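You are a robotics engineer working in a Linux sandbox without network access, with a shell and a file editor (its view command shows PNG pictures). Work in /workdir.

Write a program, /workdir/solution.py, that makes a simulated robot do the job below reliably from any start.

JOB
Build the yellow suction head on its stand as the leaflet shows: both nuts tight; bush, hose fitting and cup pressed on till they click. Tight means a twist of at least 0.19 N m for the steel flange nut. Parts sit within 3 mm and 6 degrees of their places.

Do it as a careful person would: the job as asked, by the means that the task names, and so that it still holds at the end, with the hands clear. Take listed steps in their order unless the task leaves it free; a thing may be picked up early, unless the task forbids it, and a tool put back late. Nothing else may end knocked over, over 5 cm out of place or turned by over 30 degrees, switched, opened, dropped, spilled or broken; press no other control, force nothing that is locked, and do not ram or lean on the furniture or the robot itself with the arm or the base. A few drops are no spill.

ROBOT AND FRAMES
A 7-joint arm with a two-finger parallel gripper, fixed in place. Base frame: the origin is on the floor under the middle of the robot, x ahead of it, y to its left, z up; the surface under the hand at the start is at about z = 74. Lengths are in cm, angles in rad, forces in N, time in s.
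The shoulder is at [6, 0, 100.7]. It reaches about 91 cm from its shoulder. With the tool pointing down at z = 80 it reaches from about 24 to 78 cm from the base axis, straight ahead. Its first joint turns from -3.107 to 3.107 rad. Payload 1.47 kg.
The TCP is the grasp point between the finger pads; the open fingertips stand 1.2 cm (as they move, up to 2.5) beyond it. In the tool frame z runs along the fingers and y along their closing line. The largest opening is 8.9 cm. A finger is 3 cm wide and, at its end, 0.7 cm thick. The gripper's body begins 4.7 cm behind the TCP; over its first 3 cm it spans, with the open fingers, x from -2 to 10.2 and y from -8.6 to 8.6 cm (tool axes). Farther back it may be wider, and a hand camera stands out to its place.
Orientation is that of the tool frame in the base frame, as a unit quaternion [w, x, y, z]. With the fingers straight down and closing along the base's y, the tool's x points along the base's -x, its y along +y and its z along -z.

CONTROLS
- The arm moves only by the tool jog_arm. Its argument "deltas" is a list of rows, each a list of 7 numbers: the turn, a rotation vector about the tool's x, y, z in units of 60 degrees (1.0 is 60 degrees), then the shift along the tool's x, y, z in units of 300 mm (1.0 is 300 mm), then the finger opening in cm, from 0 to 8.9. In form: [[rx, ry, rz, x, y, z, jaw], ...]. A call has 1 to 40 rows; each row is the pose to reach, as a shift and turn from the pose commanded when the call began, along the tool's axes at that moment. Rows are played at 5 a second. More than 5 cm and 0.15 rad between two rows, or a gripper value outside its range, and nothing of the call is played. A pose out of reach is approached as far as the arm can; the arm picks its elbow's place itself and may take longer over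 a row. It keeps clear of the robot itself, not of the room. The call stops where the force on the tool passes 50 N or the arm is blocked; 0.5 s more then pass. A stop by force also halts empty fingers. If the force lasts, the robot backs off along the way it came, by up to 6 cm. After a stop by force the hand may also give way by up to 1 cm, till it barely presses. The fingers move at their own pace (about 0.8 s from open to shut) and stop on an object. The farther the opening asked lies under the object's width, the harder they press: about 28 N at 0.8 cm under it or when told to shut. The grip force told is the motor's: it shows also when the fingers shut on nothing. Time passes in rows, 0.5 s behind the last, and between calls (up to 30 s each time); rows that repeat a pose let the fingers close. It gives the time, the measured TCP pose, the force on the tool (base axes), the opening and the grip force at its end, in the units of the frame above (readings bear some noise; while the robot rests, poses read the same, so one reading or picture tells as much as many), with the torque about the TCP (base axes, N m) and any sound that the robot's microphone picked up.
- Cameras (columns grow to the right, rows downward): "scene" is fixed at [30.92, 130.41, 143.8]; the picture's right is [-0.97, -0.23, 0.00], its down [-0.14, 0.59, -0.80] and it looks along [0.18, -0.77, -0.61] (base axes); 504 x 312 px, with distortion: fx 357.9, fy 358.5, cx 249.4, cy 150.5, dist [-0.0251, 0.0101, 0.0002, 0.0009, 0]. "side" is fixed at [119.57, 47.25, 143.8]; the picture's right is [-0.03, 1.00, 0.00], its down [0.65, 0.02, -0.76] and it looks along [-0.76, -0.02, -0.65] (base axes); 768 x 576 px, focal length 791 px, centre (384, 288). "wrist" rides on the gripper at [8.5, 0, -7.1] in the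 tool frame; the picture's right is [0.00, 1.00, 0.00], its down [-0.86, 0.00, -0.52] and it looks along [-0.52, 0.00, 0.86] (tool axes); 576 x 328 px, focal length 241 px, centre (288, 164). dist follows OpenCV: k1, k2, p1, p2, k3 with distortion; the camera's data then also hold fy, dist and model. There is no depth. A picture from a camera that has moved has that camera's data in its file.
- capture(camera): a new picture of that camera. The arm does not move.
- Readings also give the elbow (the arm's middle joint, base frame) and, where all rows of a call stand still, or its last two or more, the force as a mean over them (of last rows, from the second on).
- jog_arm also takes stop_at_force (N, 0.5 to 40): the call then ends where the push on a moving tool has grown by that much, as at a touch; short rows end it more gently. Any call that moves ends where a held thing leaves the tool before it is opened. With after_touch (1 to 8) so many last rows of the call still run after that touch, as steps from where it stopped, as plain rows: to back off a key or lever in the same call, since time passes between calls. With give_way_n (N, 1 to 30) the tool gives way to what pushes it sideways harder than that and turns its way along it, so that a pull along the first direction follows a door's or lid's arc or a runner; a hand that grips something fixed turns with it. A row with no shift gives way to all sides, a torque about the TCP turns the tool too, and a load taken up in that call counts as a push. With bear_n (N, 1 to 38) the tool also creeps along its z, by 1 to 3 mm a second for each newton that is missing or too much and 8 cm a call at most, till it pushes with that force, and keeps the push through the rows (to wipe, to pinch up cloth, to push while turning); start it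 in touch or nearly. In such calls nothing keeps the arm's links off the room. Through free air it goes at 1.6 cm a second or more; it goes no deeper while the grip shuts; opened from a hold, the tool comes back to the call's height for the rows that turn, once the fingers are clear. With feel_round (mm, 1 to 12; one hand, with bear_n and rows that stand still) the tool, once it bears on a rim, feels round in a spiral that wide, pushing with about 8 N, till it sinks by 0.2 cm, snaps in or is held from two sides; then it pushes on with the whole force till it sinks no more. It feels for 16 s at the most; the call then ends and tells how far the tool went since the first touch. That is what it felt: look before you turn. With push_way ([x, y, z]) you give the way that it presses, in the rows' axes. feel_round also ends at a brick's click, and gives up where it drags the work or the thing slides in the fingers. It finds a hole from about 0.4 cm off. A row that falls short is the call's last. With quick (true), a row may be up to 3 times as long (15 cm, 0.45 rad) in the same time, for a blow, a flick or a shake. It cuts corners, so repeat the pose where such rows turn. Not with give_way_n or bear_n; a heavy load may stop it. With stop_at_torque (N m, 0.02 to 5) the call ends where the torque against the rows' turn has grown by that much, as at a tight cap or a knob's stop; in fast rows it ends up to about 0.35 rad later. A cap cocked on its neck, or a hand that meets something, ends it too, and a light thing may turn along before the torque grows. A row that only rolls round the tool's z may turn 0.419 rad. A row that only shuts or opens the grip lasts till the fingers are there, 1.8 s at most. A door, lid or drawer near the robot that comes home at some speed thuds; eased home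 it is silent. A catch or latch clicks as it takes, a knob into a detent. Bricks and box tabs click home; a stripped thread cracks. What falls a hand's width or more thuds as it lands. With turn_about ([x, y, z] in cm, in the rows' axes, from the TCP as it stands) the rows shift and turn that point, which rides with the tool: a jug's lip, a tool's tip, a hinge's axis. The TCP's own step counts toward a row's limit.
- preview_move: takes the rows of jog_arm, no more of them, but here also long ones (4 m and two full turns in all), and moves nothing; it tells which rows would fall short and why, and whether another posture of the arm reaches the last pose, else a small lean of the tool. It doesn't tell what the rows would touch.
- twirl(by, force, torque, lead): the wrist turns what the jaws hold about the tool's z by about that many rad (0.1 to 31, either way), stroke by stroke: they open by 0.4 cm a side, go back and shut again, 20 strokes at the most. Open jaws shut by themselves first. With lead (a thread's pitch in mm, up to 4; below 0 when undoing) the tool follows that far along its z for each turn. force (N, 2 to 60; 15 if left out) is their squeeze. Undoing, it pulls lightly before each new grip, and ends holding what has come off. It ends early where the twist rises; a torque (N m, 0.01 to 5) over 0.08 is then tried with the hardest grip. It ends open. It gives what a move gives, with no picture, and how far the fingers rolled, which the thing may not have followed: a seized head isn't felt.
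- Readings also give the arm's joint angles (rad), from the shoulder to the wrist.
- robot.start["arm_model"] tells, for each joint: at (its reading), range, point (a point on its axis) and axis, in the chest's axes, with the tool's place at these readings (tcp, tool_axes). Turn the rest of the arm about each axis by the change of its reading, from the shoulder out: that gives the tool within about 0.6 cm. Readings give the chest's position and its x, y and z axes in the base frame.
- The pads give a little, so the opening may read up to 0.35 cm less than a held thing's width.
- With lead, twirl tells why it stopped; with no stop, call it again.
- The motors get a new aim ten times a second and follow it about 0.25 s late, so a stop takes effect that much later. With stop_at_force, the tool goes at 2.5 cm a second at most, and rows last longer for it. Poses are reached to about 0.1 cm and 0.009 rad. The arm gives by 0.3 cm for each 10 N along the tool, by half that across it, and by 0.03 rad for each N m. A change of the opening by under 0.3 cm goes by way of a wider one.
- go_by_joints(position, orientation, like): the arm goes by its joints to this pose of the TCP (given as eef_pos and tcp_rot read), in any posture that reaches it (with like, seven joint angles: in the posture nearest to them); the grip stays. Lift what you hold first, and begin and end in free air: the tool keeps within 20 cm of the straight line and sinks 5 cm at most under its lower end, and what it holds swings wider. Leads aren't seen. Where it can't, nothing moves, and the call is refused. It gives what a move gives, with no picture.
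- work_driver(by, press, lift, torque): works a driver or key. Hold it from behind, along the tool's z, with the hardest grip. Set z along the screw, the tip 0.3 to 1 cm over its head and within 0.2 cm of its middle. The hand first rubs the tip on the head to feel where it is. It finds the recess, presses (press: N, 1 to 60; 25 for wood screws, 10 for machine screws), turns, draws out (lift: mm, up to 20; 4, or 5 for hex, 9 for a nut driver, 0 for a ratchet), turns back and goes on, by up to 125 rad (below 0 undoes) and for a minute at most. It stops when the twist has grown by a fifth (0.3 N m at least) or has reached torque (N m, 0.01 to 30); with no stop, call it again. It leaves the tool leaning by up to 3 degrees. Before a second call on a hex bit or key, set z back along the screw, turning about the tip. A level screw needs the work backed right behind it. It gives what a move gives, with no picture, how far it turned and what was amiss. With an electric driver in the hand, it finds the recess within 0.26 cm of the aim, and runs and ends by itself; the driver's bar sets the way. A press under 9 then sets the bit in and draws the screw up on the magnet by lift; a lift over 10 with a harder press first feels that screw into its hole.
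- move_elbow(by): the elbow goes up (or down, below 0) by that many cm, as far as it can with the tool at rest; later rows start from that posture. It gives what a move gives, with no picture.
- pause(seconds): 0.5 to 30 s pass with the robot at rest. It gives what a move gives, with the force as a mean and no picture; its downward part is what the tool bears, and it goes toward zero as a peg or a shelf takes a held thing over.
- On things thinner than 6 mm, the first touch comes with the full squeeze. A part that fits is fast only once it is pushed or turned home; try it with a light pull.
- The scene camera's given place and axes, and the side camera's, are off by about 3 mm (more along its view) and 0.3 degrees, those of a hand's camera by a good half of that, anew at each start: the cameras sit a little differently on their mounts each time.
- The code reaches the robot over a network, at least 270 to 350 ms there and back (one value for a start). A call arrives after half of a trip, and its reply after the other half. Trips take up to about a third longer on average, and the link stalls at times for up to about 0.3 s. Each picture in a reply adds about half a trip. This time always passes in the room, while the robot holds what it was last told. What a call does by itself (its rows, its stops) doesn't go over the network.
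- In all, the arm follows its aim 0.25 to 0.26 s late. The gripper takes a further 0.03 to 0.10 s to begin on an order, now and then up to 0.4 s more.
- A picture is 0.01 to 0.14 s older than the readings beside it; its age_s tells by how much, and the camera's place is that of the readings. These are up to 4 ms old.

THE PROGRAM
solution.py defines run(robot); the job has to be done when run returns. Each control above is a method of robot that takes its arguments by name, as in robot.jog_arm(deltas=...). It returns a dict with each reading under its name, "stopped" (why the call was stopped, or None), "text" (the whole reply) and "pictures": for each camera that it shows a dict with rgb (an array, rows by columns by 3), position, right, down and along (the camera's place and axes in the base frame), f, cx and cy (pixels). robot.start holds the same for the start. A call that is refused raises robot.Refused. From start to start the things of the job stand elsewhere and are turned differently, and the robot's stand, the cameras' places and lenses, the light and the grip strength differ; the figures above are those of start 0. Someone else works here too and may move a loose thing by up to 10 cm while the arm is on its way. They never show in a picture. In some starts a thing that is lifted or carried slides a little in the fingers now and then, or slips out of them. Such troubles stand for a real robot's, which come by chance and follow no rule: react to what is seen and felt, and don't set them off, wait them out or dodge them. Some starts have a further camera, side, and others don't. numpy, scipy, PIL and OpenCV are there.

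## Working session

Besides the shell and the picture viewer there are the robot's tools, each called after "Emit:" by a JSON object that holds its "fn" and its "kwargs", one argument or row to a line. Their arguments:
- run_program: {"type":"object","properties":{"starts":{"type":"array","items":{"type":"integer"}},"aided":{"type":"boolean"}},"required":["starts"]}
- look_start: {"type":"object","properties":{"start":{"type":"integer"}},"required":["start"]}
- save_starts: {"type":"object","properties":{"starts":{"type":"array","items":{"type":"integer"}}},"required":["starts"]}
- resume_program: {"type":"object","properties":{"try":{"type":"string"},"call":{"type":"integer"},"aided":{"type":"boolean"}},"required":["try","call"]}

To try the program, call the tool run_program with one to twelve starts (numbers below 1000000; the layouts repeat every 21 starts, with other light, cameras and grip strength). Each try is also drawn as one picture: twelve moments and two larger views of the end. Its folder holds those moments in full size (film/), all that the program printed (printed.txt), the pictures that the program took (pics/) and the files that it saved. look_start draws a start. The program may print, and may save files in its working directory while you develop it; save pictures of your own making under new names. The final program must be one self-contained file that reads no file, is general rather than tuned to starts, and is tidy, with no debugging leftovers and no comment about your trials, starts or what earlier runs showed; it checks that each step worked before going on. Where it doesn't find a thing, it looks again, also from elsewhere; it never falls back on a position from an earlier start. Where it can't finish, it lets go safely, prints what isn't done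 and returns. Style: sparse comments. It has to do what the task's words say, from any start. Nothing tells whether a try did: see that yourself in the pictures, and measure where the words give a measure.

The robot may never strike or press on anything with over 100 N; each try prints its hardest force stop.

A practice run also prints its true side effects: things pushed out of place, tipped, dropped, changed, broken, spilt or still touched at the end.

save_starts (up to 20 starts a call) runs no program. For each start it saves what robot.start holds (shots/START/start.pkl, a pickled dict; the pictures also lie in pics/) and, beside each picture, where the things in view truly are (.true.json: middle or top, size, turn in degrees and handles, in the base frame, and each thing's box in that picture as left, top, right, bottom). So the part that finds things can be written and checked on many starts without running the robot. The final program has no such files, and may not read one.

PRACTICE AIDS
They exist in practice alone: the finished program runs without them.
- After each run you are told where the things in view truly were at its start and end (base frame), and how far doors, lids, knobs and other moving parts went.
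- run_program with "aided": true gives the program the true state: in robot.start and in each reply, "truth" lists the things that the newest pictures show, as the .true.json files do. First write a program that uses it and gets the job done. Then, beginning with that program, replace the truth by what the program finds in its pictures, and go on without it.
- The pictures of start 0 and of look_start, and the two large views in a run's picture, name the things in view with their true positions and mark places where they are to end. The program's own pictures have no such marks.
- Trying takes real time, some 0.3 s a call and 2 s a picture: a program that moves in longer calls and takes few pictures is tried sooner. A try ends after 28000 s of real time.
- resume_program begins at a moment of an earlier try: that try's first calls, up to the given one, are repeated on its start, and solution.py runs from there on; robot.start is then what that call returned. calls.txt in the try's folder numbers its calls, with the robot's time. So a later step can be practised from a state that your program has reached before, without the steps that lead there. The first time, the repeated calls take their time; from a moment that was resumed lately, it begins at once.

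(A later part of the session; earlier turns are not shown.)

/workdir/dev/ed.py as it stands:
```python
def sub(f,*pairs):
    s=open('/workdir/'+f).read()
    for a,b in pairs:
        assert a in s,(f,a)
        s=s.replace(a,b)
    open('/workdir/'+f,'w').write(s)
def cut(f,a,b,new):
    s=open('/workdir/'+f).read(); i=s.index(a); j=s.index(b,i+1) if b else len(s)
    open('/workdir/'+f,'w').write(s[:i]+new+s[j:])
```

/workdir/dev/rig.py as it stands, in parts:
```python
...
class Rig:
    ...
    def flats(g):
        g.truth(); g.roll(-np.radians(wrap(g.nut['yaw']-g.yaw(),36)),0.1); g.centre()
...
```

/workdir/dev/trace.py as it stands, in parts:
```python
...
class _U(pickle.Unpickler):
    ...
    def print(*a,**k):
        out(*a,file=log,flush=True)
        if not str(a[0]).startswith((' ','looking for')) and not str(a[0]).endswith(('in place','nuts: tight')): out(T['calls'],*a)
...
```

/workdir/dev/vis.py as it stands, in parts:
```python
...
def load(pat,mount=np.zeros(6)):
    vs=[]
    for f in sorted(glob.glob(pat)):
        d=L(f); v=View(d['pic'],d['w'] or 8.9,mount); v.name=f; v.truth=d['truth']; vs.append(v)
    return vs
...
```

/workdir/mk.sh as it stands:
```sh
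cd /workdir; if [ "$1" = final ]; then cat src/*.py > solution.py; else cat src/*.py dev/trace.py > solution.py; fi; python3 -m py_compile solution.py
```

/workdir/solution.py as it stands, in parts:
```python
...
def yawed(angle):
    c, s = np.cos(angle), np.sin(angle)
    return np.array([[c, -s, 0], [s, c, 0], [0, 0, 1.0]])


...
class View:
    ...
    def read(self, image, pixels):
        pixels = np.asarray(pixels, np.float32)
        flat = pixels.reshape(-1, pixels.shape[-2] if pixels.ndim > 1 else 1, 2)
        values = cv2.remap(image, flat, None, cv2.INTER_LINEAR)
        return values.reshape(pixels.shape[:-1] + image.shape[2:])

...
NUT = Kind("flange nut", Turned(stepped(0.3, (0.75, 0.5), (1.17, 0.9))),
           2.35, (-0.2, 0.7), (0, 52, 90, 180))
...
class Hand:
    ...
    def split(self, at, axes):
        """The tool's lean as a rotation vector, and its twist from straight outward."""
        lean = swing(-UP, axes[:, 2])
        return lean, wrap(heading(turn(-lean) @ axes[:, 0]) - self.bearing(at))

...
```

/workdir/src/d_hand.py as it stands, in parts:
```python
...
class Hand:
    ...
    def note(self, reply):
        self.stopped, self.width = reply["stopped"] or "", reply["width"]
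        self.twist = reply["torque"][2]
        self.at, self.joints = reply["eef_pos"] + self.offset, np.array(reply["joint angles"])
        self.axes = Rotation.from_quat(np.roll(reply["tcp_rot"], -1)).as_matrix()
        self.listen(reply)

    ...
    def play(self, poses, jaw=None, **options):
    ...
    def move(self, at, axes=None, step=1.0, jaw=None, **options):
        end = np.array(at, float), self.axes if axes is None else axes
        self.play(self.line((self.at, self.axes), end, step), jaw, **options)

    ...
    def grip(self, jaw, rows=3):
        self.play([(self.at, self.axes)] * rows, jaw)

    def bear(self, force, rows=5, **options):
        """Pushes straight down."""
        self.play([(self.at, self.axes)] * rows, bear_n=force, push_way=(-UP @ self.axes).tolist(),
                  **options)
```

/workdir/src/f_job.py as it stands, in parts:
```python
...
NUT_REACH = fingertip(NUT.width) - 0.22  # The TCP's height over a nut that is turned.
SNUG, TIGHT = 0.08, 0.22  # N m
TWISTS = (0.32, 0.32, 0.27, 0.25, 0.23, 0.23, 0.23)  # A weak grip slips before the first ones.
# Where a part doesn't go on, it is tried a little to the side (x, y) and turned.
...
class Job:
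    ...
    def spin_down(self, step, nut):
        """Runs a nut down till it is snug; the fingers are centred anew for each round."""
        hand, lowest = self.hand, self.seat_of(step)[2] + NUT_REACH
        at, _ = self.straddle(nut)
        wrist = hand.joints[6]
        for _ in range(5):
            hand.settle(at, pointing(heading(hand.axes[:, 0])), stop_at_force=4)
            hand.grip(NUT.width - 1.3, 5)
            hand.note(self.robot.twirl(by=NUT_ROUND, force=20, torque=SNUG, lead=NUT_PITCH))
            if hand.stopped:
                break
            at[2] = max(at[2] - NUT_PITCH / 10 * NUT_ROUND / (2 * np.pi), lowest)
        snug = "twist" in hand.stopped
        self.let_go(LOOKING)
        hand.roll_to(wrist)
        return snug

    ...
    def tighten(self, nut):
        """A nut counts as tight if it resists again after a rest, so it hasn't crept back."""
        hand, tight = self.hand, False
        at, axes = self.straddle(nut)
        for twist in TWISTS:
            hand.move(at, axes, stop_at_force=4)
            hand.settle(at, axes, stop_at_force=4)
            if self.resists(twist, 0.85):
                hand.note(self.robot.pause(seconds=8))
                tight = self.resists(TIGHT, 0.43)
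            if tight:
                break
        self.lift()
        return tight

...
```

```bash
cd /workdir; python3 - <<'EOF'
import glob,pickle,numpy as np
T=[pickle.load(open(f,'rb'))['torque'] for f in glob.glob('shots/*/start.pkl')]
print(len(T),np.mean(T,0),np.std(T,0),np.abs(T).max(0))
EOF
grep -h "^strokes\|mean" runs/061_*/log.txt | head -2; grep -n "twist" src/d_hand.py src/f_job.py | head -30
```

```text
40 [ 0.0005  -0.00475  0.00625] [0.02120731 0.01843739 0.01826027] [0.05 0.04 0.04]
src/d_hand.py:40:        self.twist = reply["torque"][2]
src/d_hand.py:54:        """The tool's lean as a rotation vector, and its twist from straight outward."""
src/d_hand.py:111:        (lean0, twist0), (lean1, twist1) = self.split(*start), self.split(*end)
src/d_hand.py:112:        sweep_angle = wrap(self.bearing(end[0]) - self.bearing(start[0])) + twist1 - twist0
src/d_hand.py:117:        yaw = twist0 + self.bearing(start[0])
src/f_job.py:172:        twist = hand.split(hand.at, hand.axes)[1]
src/f_job.py:173:        chosen.sort(key=lambda option: option[0], reverse=twist > 0)
src/f_job.py:407:        for x, y, twist in TRIES:
src/f_job.py:408:            if not self.hover(yawed(twist) @ plan.end[0], seat + (x, y, step.sink + 0.25)):
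src/f_job.py:499:        snug = "twist" in hand.stopped
src/f_job.py:504:    def resists(self, twist, angle):
src/f_job.py:505:        """Gives the nut one slow stroke, and tells whether it stood up to this twist."""
src/f_job.py:509:                  stop_at_torque=twist + max(-hand.twist, 0))
src/f_job.py:518:        for twist in TWISTS:
src/f_job.py:521:            if self.resists(twist, 0.85):
src/f_job.py:549:        self.doubts.append("not done: a nut didn't bear the full twist")
```

```bash
cd /workdir; cat > /tmp/e.py <<'EOF'
exec(open('dev/ed.py').read())
sub('src/d_hand.py',("""    def bear(self, force""","""    def mean_twist(self, count=4):
        readings = [self.twist]
        while len(readings) < count:
            self.note(self.robot.pause(seconds=0.5))
            readings.append(self.twist)
        return float(np.mean(readings))

    def bear(self, force"""))
sub('src/f_job.py',("""        hand.grip(NUT.width - 1.3, 5)
        hand.play([(hand.at, hand.axes @ yawed(roll)) for roll in np.arange(0.035, angle, 0.035)],
                  stop_at_torque=twist + max(-hand.twist, 0))
""","""        hand.grip(NUT.width - 1.3, 5)
        slack = max(-hand.mean_twist(), 0)
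        hand.play([(hand.at, hand.axes @ yawed(roll)) for roll in np.arange(0.035, angle, 0.035)],
                  stop_at_torque=twist + slack)
"""),
("""                hand.note(self.robot.pause(seconds=8))
""","""                hand.move(hand.at, hand.axes @ yawed(-BACK_TO_FLATS), stop_at_force=4)
                hand.note(self.robot.pause(seconds=8))
"""),
("""SNUG, TIGHT = 0.08, 0.22  # N m
""","""BACK_TO_FLATS = 0.17  # A stopped stroke ends about this far past the nut's flats.
SNUG, TIGHT = 0.08, 0.22  # N m
"""))
EOF
python3 /tmp/e.py && sh mk.sh final; cp solution.py dev/final_067.py; awk 'length>100' solution.py | wc -l; diff dev/final_064.py solution.py
```

```text
0
1014a1015,1021
>     def mean_twist(self, count=4):
>         readings = [self.twist]
>         while len(readings) < count:
>             self.note(self.robot.pause(seconds=0.5))
>             readings.append(self.twist)
>         return float(np.mean(readings))
> 
1289a1297
> BACK_TO_FLATS = 0.17  # A stopped stroke ends about this far past the nut's flats.
1774a1783
>         slack = max(-hand.mean_twist(), 0)
1776c1785
<                   stop_at_torque=twist + max(-hand.twist, 0))
---
>                   stop_at_torque=twist + slack)
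1788a1798
>                 hand.move(hand.at, hand.axes @ yawed(-BACK_TO_FLATS), stop_at_force=4)
```

Emit:
{"fn": "run_program", "kwargs": {
  "starts": [433,440,441,442,443,444,445,446,447,448,449,450]
}}

```text
start 433: the program ran to its end; ended at 2085 s after 786 calls; force stops 0; side effects: none; picture: runs/067_start433/film.png
truly, at the start (base frame, cm): flange disc middle [47.0, 32.9, 75.2], turned -35.0 degrees; suction arm middle [25.4, 61.2, 76.1], turned 45.0 degrees; cup stem middle [49.6, 45.7, 76.9], turned 132.0 degrees; steel flange nut middle [24.0, 49.0, 75.5], turned 58.0 degrees; steel flange nut middle [33.4, 46.2, 75.5], turned -127.0 degrees; guide bush middle [46.1, 57.2, 75.1], turned 133.0 degrees; hose fitting middle [39.0, 36.5, 76.2], turned 172.0 degrees; suction cup middle [56.9, 42.7, 75.9], turned 164.0 degrees; suction head board middle [38.2, 48.8, 75.5], turned -45.0 degrees; flange stand middle [38.8, 51.3, 78.7], turned -45.0 degrees; riser block middle [53.9, 25.2, 75.4], turned -43.0 degrees
truly, at the end (base frame, cm): flange disc middle [35.6, 54.5, 80.2], turned -46.0 degrees; suction arm middle [38.9, 51.1, 81.1], turned -45.0 degrees; cup stem middle [43.7, 46.3, 82.7], turned 135.0 degrees; steel flange nut middle [37.3, 56.2, 82.3], turned 22.0 degrees; steel flange nut middle [33.8, 52.7, 82.3], turned -141.0 degrees; guide bush middle [43.7, 46.3, 81.7], turned -45.0 degrees; hose fitting middle [40.4, 49.6, 82.1], turned 178.0 degrees; suction cup middle [43.7, 46.3, 85.2], turned 173.0 degrees; flange stand middle [38.7, 51.3, 78.7], turned -45.0 degrees; suction head board middle [38.1, 48.8, 75.5], turned -45.0 degrees; grey spacer middle [60.4, 58.1, 74.8], turned -45.0 degrees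; riser block middle [53.9, 25.2, 75.4], turned -43.0 degrees; metal card middle [65.5, 57.3, 74.3], turned -45.0 degrees; grey spacer middle [64.5, 62.3, 74.8], turned -45.0 degrees
the flange disc has left the fingers
looking for the flange disc
flange disc: in place
suction arm: in place
flange nut: in place
flange nut: in place
both nuts: tight
hose fitting: in place
the guide bush has left the fingers
looking for the guide bush
guide bush: in place
cup stem: in place
suction cup: in place

start 440: the program ran to its end; ended at 1511 s after 536 calls; force stops 0; side effects: none; picture: runs/067_start440/film.png
truly, at the start (base frame, cm): flange disc middle [43.5, 36.4, 75.2], turned -35.0 degrees; suction arm middle [21.8, 64.7, 76.1], turned 45.0 degrees; cup stem middle [37.7, 69.5, 76.1], turned -130.0 degrees; steel flange nut middle [34.3, 41.6, 75.5], turned 59.0 degrees; steel flange nut middle [55.7, 44.7, 75.5], turned -28.0 degrees; guide bush middle [49.5, 57.8, 75.0], turned -9.0 degrees; hose fitting middle [50.5, 38.6, 76.2], turned 135.0 degrees; suction cup middle [39.1, 64.1, 75.1], turned 115.0 degrees; riser block middle [50.3, 28.7, 75.4], turned -43.0 degrees; jig plate middle [65.3, 22.8, 77.1], turned -45.0 degrees; card jig board middle [65.0, 21.9, 75.1], turned -45.0 degrees; brass clamp nut middle [70.6, 7.7, 75.5], turned -45.0 degrees; end stop middle [74.6, 11.7, 75.8], turned -50.0 degrees; toe clamp middle [79.2, 15.6, 75.9], turned -45.0 degrees
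truly, at the end (base frame, cm): flange disc middle [32.1, 58.0, 80.2], turned -46.0 degrees; suction arm middle [35.5, 54.8, 81.1], turned -45.0 degrees; cup stem middle [40.3, 49.9, 82.7], turned -151.0 degrees; steel flange nut middle [30.3, 56.3, 82.3], turned 40.0 degrees; steel flange nut middle [33.9, 59.8, 82.3], turned -33.0 degrees; guide bush middle [40.2, 49.9, 81.7], turned 3.0 degrees; hose fitting middle [36.9, 53.3, 82.1], turned 116.0 degrees; suction cup middle [40.3, 49.9, 85.2], turned 118.0 degrees; flange stand middle [35.3, 54.9, 78.7], turned -45.0 degrees; suction head board middle [34.6, 52.4, 75.5], turned -45.0 degrees; grey spacer middle [56.8, 61.6, 74.8], turned -45.0 degrees; riser block middle [50.3, 28.7, 75.4], turned -43.0 degrees; metal card middle [62.0, 60.8, 74.3], turned -45.0 degrees; metal card middle [62.1, 60.9, 74.2], turned -45.0 degrees; metal card middle [62.1, 60.7, 74.0], turned -45.0 degrees; grey spacer middle [61.0, 65.8, 74.8], turned -45.0 degrees
flange disc: in place
suction arm: in place
flange nut: in place
flange nut: in place
both nuts: tight
hose fitting: in place
guide bush: in place
cup stem: in place
suction cup: in place

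start 441: the program ran to its end; ended at 1519 s after 510 calls; force stops 0; side effects: none; picture: runs/067_start441/film.png
truly, at the start (base frame, cm): flange disc middle [57.6, 22.3, 75.2], turned -35.0 degrees; suction arm middle [36.0, 50.6, 76.1], turned 45.0 degrees; cup stem middle [67.0, 30.9, 76.9], turned 95.0 degrees; steel flange nut middle [41.6, 36.6, 75.5], turned 57.0 degrees; steel flange nut middle [59.3, 43.7, 75.1], turned 134.0 degrees; guide bush middle [47.6, 27.0, 75.8], turned 26.0 degrees; hose fitting middle [65.6, 39.9, 75.4], turned -94.0 degrees; suction cup middle [72.2, 36.0, 75.1], turned -57.0 degrees; riser block middle [64.5, 14.6, 75.4], turned -43.0 degrees; jig plate middle [79.4, 8.7, 77.1], turned -45.0 degrees; card jig board middle [79.2, 7.8, 75.1], turned -45.0 degrees; suction head board middle [48.8, 38.2, 75.5], turned -45.0 degrees
truly, at the end (base frame, cm): flange disc middle [46.2, 43.9, 80.2], turned -45.0 degrees; suction arm middle [49.5, 40.6, 81.1], turned -46.0 degrees; cup stem middle [54.3, 35.7, 82.7], turned 102.0 degrees; steel flange nut middle [47.9, 45.7, 82.3], turned 67.0 degrees; steel flange nut middle [44.4, 42.1, 82.3], turned 105.0 degrees; guide bush middle [54.3, 35.7, 81.7], turned -44.0 degrees; hose fitting middle [51.0, 39.1, 82.1], turned -11.0 degrees; suction cup middle [54.3, 35.7, 85.2], turned -48.0 degrees; flange stand middle [49.3, 40.7, 78.7], turned -45.0 degrees; suction head board middle [48.7, 38.2, 75.5], turned -45.0 degrees; grey spacer middle [71.0, 47.5, 74.8], turned -45.0 degrees; riser block middle [64.5, 14.6, 75.4], turned -43.0 degrees; metal card middle [76.2, 46.7, 74.3], turned -45.0 degrees; metal card middle [76.2, 46.6, 74.0],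 turned -45.0 degrees; grey spacer middle [75.1, 51.7, 74.8], turned -45.0 degrees
flange disc: in place
suction arm: in place
flange nut: in place
looking for the flange nut
flange nut: in place
both nuts: tight
hose fitting: in place
guide bush: in place
cup stem: in place
suction cup: in place

start 442: the program ran to its end; ended at 1536 s after 560 calls; force stops 0; side effects: none; picture: runs/067_start442/film.png
truly, at the start (base frame, cm): flange disc middle [57.6, 22.3, 75.2], turned -35.0 degrees; suction arm middle [36.0, 50.6, 76.1], turned 45.0 degrees; cup stem middle [65.1, 31.4, 76.9], turned -96.0 degrees; steel flange nut middle [47.3, 31.2, 75.5], turned -4.0 degrees; steel flange nut middle [60.0, 44.1, 74.7], turned 116.0 degrees; guide bush middle [73.6, 34.5, 75.0], turned -81.0 degrees; hose fitting middle [62.1, 35.2, 76.2], turned -9.0 degrees; suction cup middle [54.1, 53.7, 75.1], turned -2.0 degrees; flange stand middle [49.4, 40.7, 78.7], turned -45.0 degrees; suction head board middle [48.8, 38.2, 75.5], turned -45.0 degrees; riser block middle [64.5, 14.6, 75.4], turned -43.0 degrees
truly, at the end (base frame, cm): flange disc middle [46.2, 43.9, 80.2], turned -45.0 degrees; suction arm middle [49.5, 40.5, 81.1], turned -46.0 degrees; cup stem middle [54.3, 35.6, 82.7], turned -88.0 degrees; steel flange nut middle [44.5, 42.1, 82.3], turned -16.0 degrees; steel flange nut middle [48.0, 45.6, 82.3], turned 85.0 degrees; guide bush middle [54.2, 35.6, 81.7], turned 12.0 degrees; hose fitting middle [51.0, 38.9, 82.1], turned -15.0 degrees; suction cup middle [54.3, 35.6, 85.2], turned -27.0 degrees; flange stand middle [49.4, 40.6, 78.7], turned -46.0 degrees; suction head board middle [48.8, 38.2, 75.5], turned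 -45.0 degrees; grey spacer middle [71.0, 47.5, 74.8], turned -45.0 degrees; riser block middle [64.5, 14.6, 75.4], turned -43.0 degrees; metal card middle [76.2, 46.7, 74.3], turned -45.0 degrees; metal card middle [76.2, 46.7, 74.2], turned -45.0 degrees; metal card middle [76.2, 46.7, 74.1], turned -46.0 degrees; metal card middle [76.2, 46.6, 74.0], turned -45.0 degrees
flange disc: in place
suction arm: in place
flange nut: in place
flange nut: in place
both nuts: tight
hose fitting: in place
guide bush: in place
cup stem: in place
suction cup: in place

start 443: the program ran to its end; ended at 1428 s after 484 calls; force stops 0; side effects: none; picture: runs/067_start443/film.png
truly, at the start (base frame, cm): flange disc middle [50.5, 29.4, 75.2], turned -35.0 degrees; suction arm middle [28.9, 57.6, 76.1], turned 45.0 degrees; cup stem middle [62.3, 40.9, 76.1], turned 20.0 degrees; steel flange nut middle [45.0, 55.7, 75.5], turned -43.0 degrees; steel flange nut middle [52.6, 54.1, 74.7], turned 7.0 degrees; guide bush middle [42.4, 31.7, 75.8], turned -128.0 degrees; hose fitting middle [52.0, 40.0, 76.2], turned -104.0 degrees; suction cup middle [34.9, 40.6, 75.9], turned -79.0 degrees; riser block middle [57.4, 21.7, 75.4], turned -43.0 degrees; jig plate middle [72.3, 15.7, 77.1], turned -45.0 degrees; card jig board middle [72.1, 14.9, 75.1], turned -45.0 degrees; brass clamp nut middle [77.6, 0.6, 75.5], turned -45.0 degrees
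truly, at the end (base frame, cm): flange disc middle [39.3, 50.8, 80.2], turned -45.0 degrees; suction arm middle [42.6, 47.5, 81.1], turned -46.0 degrees; cup stem middle [47.4, 42.7, 82.7], turned 16.0 degrees; steel flange nut middle [37.5, 49.1, 82.3], turned -42.0 degrees; steel flange nut middle [41.1, 52.6, 82.3], turned -2.0 degrees; guide bush middle [47.4, 42.6, 81.7], turned -39.0 degrees; hose fitting middle [44.1, 46.0, 82.1], turned -32.0 degrees; suction cup middle [47.4, 42.7, 85.2], turned -89.0 degrees; flange stand middle [42.5, 47.7, 78.7], turned -45.0 degrees; suction head board middle [41.8, 45.2, 75.5], turned -45.0 degrees; grey spacer middle [63.9, 54.6, 74.8], turned -45.0 degrees; riser block middle [57.4, 21.7, 75.4], turned -43.0 degrees; metal card middle [69.1, 53.8, 74.3], turned -45.0 degrees; metal card middle [69.1, 53.8, 74.2], turned -45.0 degrees; metal card middle [69.1, 53.7, 74.0], turned -45.0 degrees; grey spacer middle [68.1, 58.7, 74.8], turned -45.0 degrees
the flange disc isn't where it was
looking for the flange disc
flange disc: in place
suction arm: in place
flange nut: in place
flange nut: in place
both nuts: tight
hose fitting: in place
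guide bush: in place
cup stem: in place
suction cup: in place

start 444: the program ran to its end; ended at 1426 s after 492 calls; force stops 0; side effects: none; picture: runs/067_start444/film.png
truly, at the start (base frame, cm): flange disc middle [50.6, 36.4, 75.2], turned -35.0 degrees; suction arm middle [28.9, 64.7, 76.1], turned 45.0 degrees; cup stem middle [65.0, 49.9, 76.1], turned -99.0 degrees; steel flange nut middle [30.5, 53.9, 75.5], turned -45.0 degrees; steel flange nut middle [59.1, 46.8, 75.5], turned -44.0 degrees; guide bush middle [40.9, 40.2, 75.8], turned -45.0 degrees; hose fitting middle [57.2, 50.7, 76.2], turned 47.0 degrees; suction cup middle [39.0, 45.4, 75.9], turned -45.0 degrees; suction head leaflet middle [12.6, 81.7, 85.1], turned -46.0 degrees; flange stand middle [42.4, 54.8, 78.7], turned -45.0 degrees; suction head board middle [41.7, 52.3, 75.5], turned -45.0 degrees
truly, at the end (base frame, cm): flange disc middle [39.2, 58.1, 80.2], turned -45.0 degrees; suction arm middle [42.5, 54.7, 81.1], turned -45.0 degrees; cup stem middle [47.3, 49.9, 82.7], turned -90.0 degrees; steel flange nut middle [37.3, 56.3, 82.3], turned -63.0 degrees; steel flange nut middle [40.9, 59.8, 82.3], turned -83.0 degrees; guide bush middle [47.3, 49.9, 81.7], turned 45.0 degrees; hose fitting middle [43.9, 53.2, 82.1], turned 128.0 degrees; suction cup middle [47.3, 49.9, 85.2], turned -85.0 degrees; flange stand middle [42.3, 54.9, 78.7], turned -45.0 degrees; suction head board middle [41.7, 52.4, 75.5], turned -45.0 degrees; grey spacer middle [63.9, 61.6, 74.8], turned -45.0 degrees; riser block middle [57.4, 28.7, 75.4], turned -43.0 degrees; metal card middle [69.1, 60.8, 74.3], turned -45.0 degrees; metal card middle [69.2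, 60.7, 74.0], turned -45.0 degrees; grey spacer middle [68.1, 65.8, 74.8], turned -45.0 degrees
the flange disc has left the fingers
looking for the flange disc
flange disc: in place
suction arm: in place
flange nut: in place
flange nut: in place
both nuts: tight
hose fitting: in place
guide bush: in place
cup stem: in place
suction cup: in place

start 445: the program ran to its end; ended at 2018 s after 784 calls; force stops 0; side effects: none; picture: runs/067_start445/film.png
truly, at the start (base frame, cm): flange disc middle [43.5, 29.4, 75.2], turned -35.0 degrees; suction arm middle [21.8, 57.6, 76.1], turned 45.0 degrees; cup stem middle [53.2, 45.6, 74.8], turned -5.0 degrees; steel flange nut middle [40.2, 59.9, 74.7], turned -27.0 degrees; steel flange nut middle [27.7, 42.6, 75.5], turned -45.0 degrees; guide bush middle [36.2, 34.1, 75.8], turned -45.0 degrees; hose fitting middle [42.3, 53.9, 75.4], turned -177.0 degrees; suction cup middle [31.9, 38.3, 75.9], turned -45.0 degrees; flange stand middle [35.3, 47.7, 78.7], turned -45.0 degrees; suction head board middle [34.6, 45.3, 75.5], turned -45.0 degrees; riser block middle [50.3, 21.7, 75.4], turned -43.0 degrees; suction head leaflet middle [5.0, 73.7, 85.1], turned -45.0 degrees; grey spacer middle [56.8, 54.5, 74.8], turned -45.0 degrees
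truly, at the end (base frame, cm): flange disc middle [32.4, 50.6, 80.2], turned -45.0 degrees; suction arm middle [35.8, 47.3, 81.1], turned -46.0 degrees; cup stem middle [40.5, 42.4, 82.7], turned 15.0 degrees; steel flange nut middle [34.3, 52.4, 82.3], turned -62.0 degrees; steel flange nut middle [30.7, 48.9, 82.3], turned -53.0 degrees; guide bush middle [40.5, 42.4, 81.7], turned 39.0 degrees; hose fitting middle [37.2, 45.7, 82.1], turned -173.0 degrees; suction cup middle [40.5, 42.4, 85.2], turned -87.0 degrees; flange stand middle [35.6, 47.4, 78.7], turned -45.0 degrees; suction head board middle [34.9, 45.1, 75.5], turned -45.0 degrees; grey spacer middle [56.8, 54.5, 74.8], turned -45.0 degrees; riser block middle [50.3, 21.7, 75.4], turned -43.0 degrees; metal card middle [62.0, 53.8, 74.3], turned -45.0 degrees; grey spacer middle [61.0, 58.7, 74.8], turned -45.0 degrees
flange disc: in place
suction arm: in place
flange nut: in place
flange nut: in place
both nuts: tight
hose fitting: in place
guide bush: in place
cup stem: in place
suction cup: in place

start 446: the program ran to its end; ended at 1734 s after 619 calls; force stops 0; side effects: none; picture: runs/067_start446/film.png
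truly, at the start (base frame, cm): flange disc middle [54.1, 18.8, 75.2], turned -35.0 degrees; suction arm middle [32.4, 47.0, 76.1], turned 45.0 degrees; cup stem middle [53.3, 27.2, 76.9], turned -127.0 degrees; steel flange nut middle [30.3, 35.6, 75.5], turned -28.0 degrees; steel flange nut middle [45.9, 23.6, 75.5], turned -60.0 degrees; guide bush middle [42.2, 27.8, 75.8], turned -175.0 degrees; hose fitting middle [51.3, 44.0, 75.4], turned -115.0 degrees; suction cup middle [64.8, 28.5, 75.9], turned -14.0 degrees; flange stand middle [45.9, 37.1, 78.7], turned -45.0 degrees; suction head board middle [45.2, 34.7, 75.5], turned -45.0 degrees; suction head leaflet middle [15.6, 63.1, 85.1], turned -45.0 degrees
truly, at the end (base frame, cm): flange disc middle [42.9, 40.4, 80.2], turned -46.0 degrees; suction arm middle [46.2, 37.0, 81.1], turned -46.0 degrees; cup stem middle [51.0, 32.1, 82.7], turned 179.0 degrees; steel flange nut middle [44.7, 42.1, 82.3], turned -70.0 degrees; steel flange nut middle [41.1, 38.5, 82.3], turned -85.0 degrees; guide bush middle [51.0, 32.1, 81.7], turned 99.0 degrees; hose fitting middle [47.7, 35.5, 82.1], turned -109.0 degrees; suction cup middle [51.0, 32.1, 85.2], turned -4.0 degrees; flange stand middle [46.0, 37.1, 78.7], turned -45.0 degrees; suction head board middle [45.4, 34.6, 75.5], turned -45.0 degrees; grey spacer middle [67.4, 43.9, 74.8], turned -45.0 degrees; riser block middle [60.9, 11.1, 75.4], turned -43.0 degrees; metal card middle [72.6, 43.2, 74.3], turned -45.0 degrees; grey spacer middle [71.6, 48.1, 74.8], turned -45.0 degrees
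flange disc: in place
the suction arm has left the fingers
looking for the suction arm
suction arm: in place
flange nut: in place
flange nut: in place
both nuts: tight
hose fitting: in place
looking for the guide bush
guide bush: in place
cup stem: in place
suction cup: in place

start 447: the program ran to its end; ended at 1403 s after 487 calls; force stops 0; side effects: none; picture: runs/067_start447/film.png
truly, at the start (base frame, cm): flange disc middle [47.0, 25.8, 75.2], turned -35.0 degrees; suction arm middle [25.4, 54.1, 76.1], turned 45.0 degrees; cup stem middle [56.9, 37.1, 76.9], turned 121.0 degrees; steel flange nut middle [46.2, 50.5, 75.1], turned 138.0 degrees; steel flange nut middle [53.8, 46.6, 74.7], turned -177.0 degrees; guide bush middle [37.3, 33.7, 75.8], turned 120.0 degrees; hose fitting middle [40.9, 52.4, 76.2], turned -54.0 degrees; suction cup middle [51.8, 31.5, 75.9], turned -28.0 degrees; flange stand middle [38.8, 44.2, 78.7], turned -45.0 degrees; suction head board middle [38.2, 41.7, 75.5], turned -45.0 degrees; riser block middle [53.9, 18.1, 75.4], turned -43.0 degrees; grey spacer middle [60.4, 51.0, 74.8], turned -45.0 degrees; metal card middle [65.6, 50.2, 74.3], turned -45.0 degrees; metal card middle [65.6, 50.2, 74.2], turned -45.0 degrees; metal card middle [65.6, 50.1, 74.0], turned -45.0 degrees
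truly, at the end (base frame, cm): flange disc middle [35.7, 47.4, 80.2], turned -45.0 degrees; suction arm middle [39.0, 44.0, 81.1], turned -46.0 degrees; cup stem middle [43.7, 39.1, 82.7], turned 137.0 degrees; steel flange nut middle [37.5, 49.1, 82.3], turned 141.0 degrees; steel flange nut middle [33.9, 45.6, 82.3], turned -143.0 degrees; guide bush middle [43.7, 39.1, 81.7], turned 119.0 degrees; hose fitting middle [40.4, 42.5, 82.1], turned -48.0 degrees; suction cup middle [43.7, 39.1, 85.2], turned -52.0 degrees; flange stand middle [38.9, 44.2, 78.7], turned -45.0 degrees; suction head board middle [38.2, 41.7, 75.5], turned -45.0 degrees; grey spacer middle [60.4, 51.0, 74.8], turned -45.0 degrees; riser block middle [53.9, 18.1, 75.4], turned -43.0 degrees; metal card middle [65.6, 50.2, 74.3], turned -45.0 degrees; metal card middle [65.6, 50.2, 74.2], turned -45.0 degrees; metal card middle [65.6, 50.1, 74.0], turned -45.0 degrees; grey spacer middle [64.6, 55.2, 74.8], turned -45.0 degrees
flange disc: in place
suction arm: in place
flange nut: in place
flange nut: in place
both nuts: tight
hose fitting: in place
guide bush: in place
cup stem: in place
suction cup: in place

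start 448: the program ran to its end; ended at 1549 s after 564 calls; force stops 0; side effects: none; picture: runs/067_start448/film.png
truly, at the start (base frame, cm): flange disc middle [43.5, 29.4, 75.2], turned -35.0 degrees; suction arm middle [21.8, 57.6, 76.1], turned 45.0 degrees; cup stem middle [49.1, 42.0, 76.9], turned 102.0 degrees; steel flange nut middle [23.5, 46.8, 75.5], turned -45.0 degrees; steel flange nut middle [27.7, 42.6, 75.5], turned -45.0 degrees; guide bush middle [48.2, 35.2, 75.8], turned -97.0 degrees; hose fitting middle [53.5, 44.9, 75.4], turned 124.0 degrees; suction cup middle [31.9, 38.3, 75.9], turned -45.0 degrees; riser block middle [50.3, 21.7, 75.4], turned -43.0 degrees; jig plate middle [65.3, 15.7, 77.1], turned -45.0 degrees; brass clamp nut middle [70.6, 0.6, 75.5], turned -45.0 degrees; card jig board middle [65.0, 14.9, 75.1], turned -45.0 degrees; end stop middle [74.6, 4.6, 75.8], turned -50.0 degrees; toe clamp middle [79.2, 8.5, 75.9], turned -45.0 degrees
truly, at the end (base frame, cm): flange disc middle [32.2, 50.8, 80.2], turned -45.0 degrees; suction arm middle [35.5, 47.4, 81.1], turned -46.0 degrees; cup stem middle [40.3, 42.5, 82.7], turned 106.0 degrees; steel flange nut middle [30.5, 49.0, 82.3], turned -43.0 degrees; steel flange nut middle [34.0, 52.5, 82.3], turned -70.0 degrees; guide bush middle [40.3, 42.5, 81.7], turned 46.0 degrees; hose fitting middle [37.0, 45.9, 82.1], turned 146.0 degrees; suction cup middle [40.3, 42.5, 85.2], turned -90.0 degrees; flange stand middle [35.4, 47.5, 78.7], turned -45.0 degrees; suction head board middle [34.7, 45.2, 75.5], turned -45.0 degrees; riser block middle [50.3, 21.7, 75.4], turned -43.0 degrees; metal card middle [62.0, 53.8, 74.3], turned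 -45.0 degrees
flange disc: in place
suction arm: in place
flange nut: in place
flange nut: in place
both nuts: tight
hose fitting: in place
guide bush: in place
cup stem: in place
suction cup: in place

start 449: the program ran to its end; ended at 1674 s after 593 calls; force stops 0; side effects: none; picture: runs/067_start449/film.png
truly, at the start (base frame, cm): flange disc middle [43.3, 32.0, 75.2], turned 131.0 degrees; suction arm middle [21.8, 57.6, 76.1], turned 45.0 degrees; cup stem middle [34.3, 59.1, 76.9], turned 134.0 degrees; steel flange nut middle [38.8, 56.4, 75.0], turned -71.0 degrees; steel flange nut middle [53.8, 45.1, 74.7], turned 86.0 degrees; guide bush middle [27.4, 44.8, 75.8], turned 56.0 degrees; hose fitting middle [53.7, 34.9, 76.2], turned 122.0 degrees; suction cup middle [49.2, 50.6, 75.1], turned 18.0 degrees; riser block middle [50.3, 21.7, 75.4], turned -43.0 degrees; jig plate middle [65.3, 15.7, 77.1], turned -45.0 degrees; card jig board middle [65.0, 14.9, 75.1], turned -45.0 degrees; brass clamp nut middle [70.6, 0.6, 75.5], turned -45.0 degrees; end stop middle [74.6, 4.6, 75.8], turned -50.0 degrees
truly, at the end (base frame, cm): flange disc middle [32.1, 51.0, 80.2], turned 135.0 degrees; suction arm middle [35.4, 47.6, 81.1], turned -46.0 degrees; cup stem middle [40.2, 42.7, 82.7], turned 112.0 degrees; steel flange nut middle [33.8, 52.7, 82.3], turned 12.0 degrees; steel flange nut middle [30.3, 49.1, 82.3], turned 87.0 degrees; guide bush middle [40.2, 42.7, 81.7], turned 136.0 degrees; hose fitting middle [36.9, 46.1, 82.1], turned -178.0 degrees; suction cup middle [40.2, 42.7, 85.2], turned 10.0 degrees; flange stand middle [35.2, 47.7, 78.7], turned -45.0 degrees; suction head board middle [34.6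, 45.2, 75.5], turned -45.0 degrees; grey spacer middle [56.8, 54.5, 74.8], turned -45.0 degrees; riser block middle [50.3, 21.7, 75.4], turned -43.0 degrees; metal card middle [62.0, 53.8, 74.3], turned -45.0 degrees; grey spacer middle [61.0, 58.7, 74.8], turned -45.0 degrees
the flange disc has left the fingers
looking for the flange disc
flange disc: in place
suction arm: in place
flange nut: in place
flange nut: in place
both nuts: tight
hose fitting: in place
guide bush: in place
cup stem: in place
suction cup: in place

start 450: the program ran to its end; ended at 1395 s after 486 calls; force stops 0; side effects: none; picture: runs/067_start450/film.png
truly, at the start (base frame, cm): flange disc middle [48.1, 20.7, 75.2], turned 133.0 degrees; suction arm middle [32.4, 47.0, 76.1], turned 45.0 degrees; cup stem middle [60.0, 41.3, 76.1], turned -47.0 degrees; steel flange nut middle [34.9, 30.0, 75.1], turned 142.0 degrees; steel flange nut middle [57.7, 31.4, 75.5], turned 115.0 degrees; guide bush middle [64.9, 33.0, 75.0], turned -147.0 degrees; hose fitting middle [47.4, 47.7, 75.4], turned -79.0 degrees; suction cup middle [54.7, 27.2, 75.9], turned 45.0 degrees; flange stand middle [45.9, 37.1, 78.7], turned -45.0 degrees; suction head leaflet middle [16.8, 64.7, 85.1], turned -44.0 degrees; suction head board middle [45.2, 34.7, 75.5], turned -45.0 degrees
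truly, at the end (base frame, cm): flange disc middle [42.7, 40.4, 80.2], turned 136.0 degrees; suction arm middle [46.0, 37.0, 81.1], turned -45.0 degrees; cup stem middle [50.9, 32.2, 82.7], turned -60.0 degrees; steel flange nut middle [44.4, 42.1, 82.3], turned 69.0 degrees; steel flange nut middle [40.9, 38.5, 82.3], turned -168.0 degrees; guide bush middle [50.9, 32.2, 81.7], turned 142.0 degrees; hose fitting middle [47.5, 35.5, 82.1], turned -79.0 degrees; suction cup middle [50.9, 32.2, 85.2], turned 81.0 degrees; flange stand middle [45.8, 37.1, 78.7], turned -45.0 degrees; suction head board middle [45.2, 34.7, 75.5], turned -45.0 degrees; grey spacer middle [67.4, 43.9, 74.8], turned -45.0 degrees; riser block middle [60.9, 11.1, 75.4], turned -43.0 degrees; metal card middle [72.6, 43.2, 74.3], turned -45.0 degrees; metal card middle [72.7, 43.2, 74.2], turned -45.0 degrees; grey spacer middle [71.6, 48.1, 74.8], turned -45.0 degrees
flange disc: in place
suction arm: in place
flange nut: in place
flange nut: in place
both nuts: tight
hose fitting: in place
guide bush: in place
cup stem: in place
suction cup: in place
```

```bash
cd /workdir; cmp solution.py dev/final_067.py && cmp solution.py runs/067_start450/solution.py && echo same; grep -nE "open\(|pickle|truth|import |start [0-9]|TODO" solution.py; python3 -m pyflakes solution.py 2>/dev/null; python3 - <<'EOF'
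import glob
for f in sorted(glob.glob('runs/067_*/calls.txt')):
    L=[l.split() for l in open(f)]; L=[(int(l[0]),float(l[1]),l[3]) for l in L if len(l)>3 and l[0].isdigit()]
    ps=[i for i,l in enumerate(L) if l[2]=='pause']
    a=max(i for i in range(ps[0]) if L[i][2]=='capture'); out=[]
    for i in range(a,ps[-1]+3):
        d=L[i][1]-L[i-1][1]; k=L[i][2]
        if k=='capture':
            if out[-1:]!=['|']: out.append('|')
        elif k=='pause':
            if d>6: out.append('P')
        elif k=='twirl': out.append('TW')
        elif L[i-1][2]==L[i-2][2]=='pause': out.append(f"{d:.1f}")
    print(f[14:17],' '.join(out))
EOF
```

```text
same
2:from functools import cache, cached_property
3:from itertools import product
5:import cv2
6:import numpy as np
7:from scipy.spatial.transform import Rotation
433 | 8.4 6.2 7.2 7.2 6.8 1.2 P 4.1 1.3 P 4.1 TW | 8.5 6.5 6.5 3.6 P 2.4 | 7.3 6.9 7.3 1.7 P 2.2 | 6.4 6.5 6.5 6.8 4.3 P 2.5
440 | 9.3 4.4 P 2.1 | 8.8 4.0 P 2.4 | 4.2 P 1.9
441 | 8.1 2.9 P 2.7 | 8.1 7.6 2.6 P 2.1 | 3.4 P 2.1
442 | 9.2 6.9 6.1 4.5 P 2.4 | 8.1 7.0 4.5 P 2.2 | 6.9 6.9 6.8 6.1 7.3 6.5 1.3 P 2.0
443 | 6.6 P 1.8 | 6.5 P 2.4 | 6.8 4.5 P 2.4
444 | 7.3 P 2.2 | 5.5 P 2.1 | 6.6 7.0 1.4 P 2.4
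445 | 7.6 6.5 6.4 6.5 2.9 P 2.2 | 8.1 6.9 6.9 7.3 1.7 P 4.1 7.3 1.7 P 4.4 TW | 6.5 6.5 3.1 P 4.1 2.6 P 4.1 2.8 P 2.1 | 7.3 7.3 7.3 7.3 2.4 P 2.6 | 6.1 6.5 6.8 2.9 P 4.3 3.0 P 2.2
446 | 9.3 7.7 2.0 P 2.0 | 8.8 6.8 6.4 4.1 P 2.4 | 7.4 7.2 7.2 2.1 P 2.3
447 | 7.1 P 2.1 | 6.6 P 2.0 | 6.5 4.6 P 2.2
448 | 9.3 6.4 6.4 3.8 P 2.3 | 9.3 6.8 6.0 6.8 6.0 6.9 4.9 P 2.1 | 6.4 6.5 6.4 4.2 P 2.3
449 | 8.9 6.8 6.4 2.9 P 2.1 | 7.6 6.8 7.2 6.5 2.4 P 2.1 | 6.6 6.5 6.5 2.7 P 2.0
450 | 8.5 6.6 7.6 2.7 P 2.4 | 7.8 P 2.2 | 6.4 6.4 2.9 P 2.1
```

View /workdir/runs/067_start445/film.png

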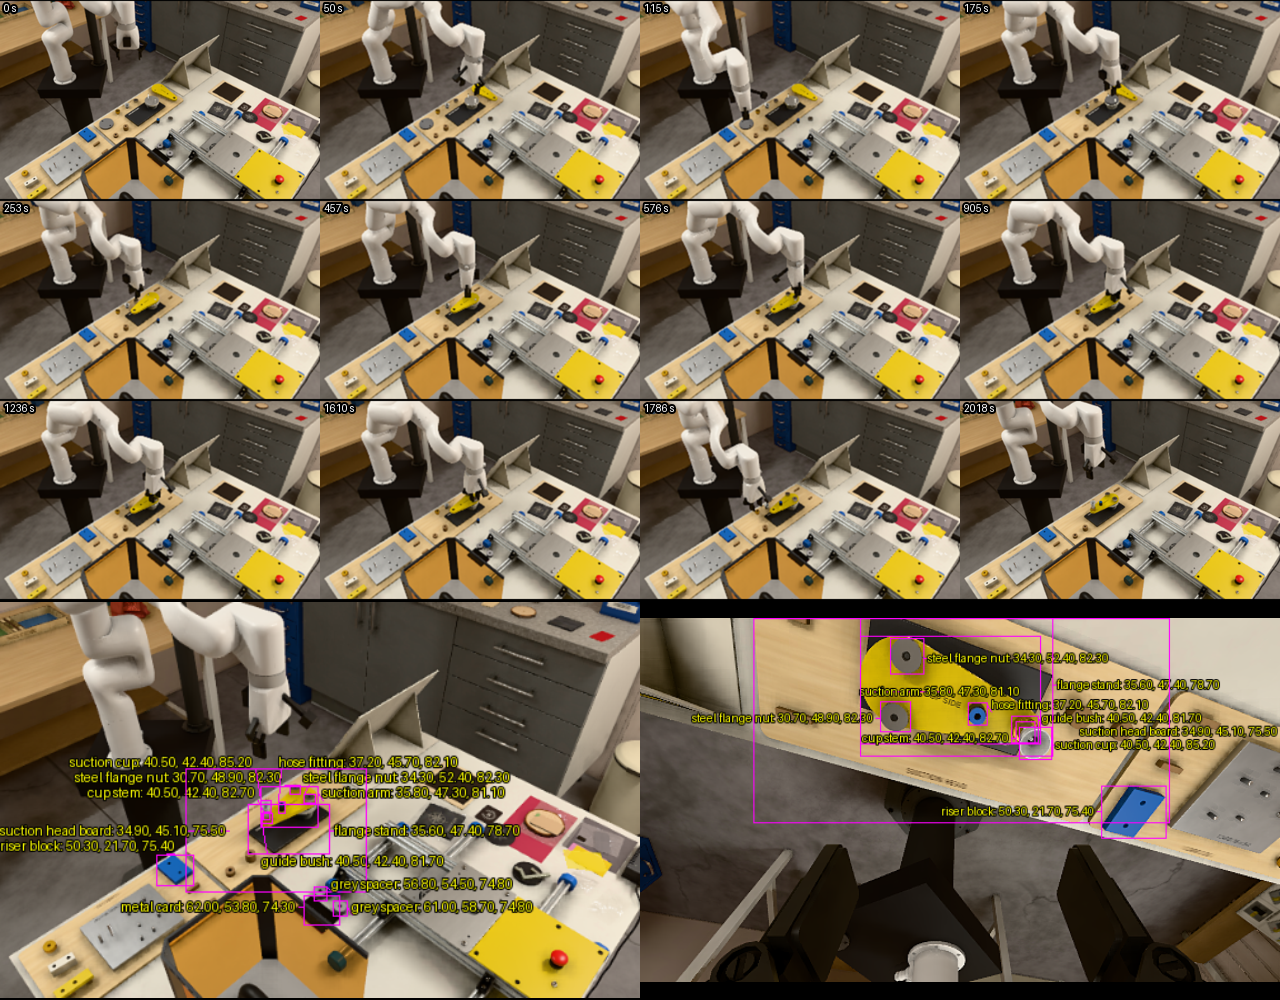

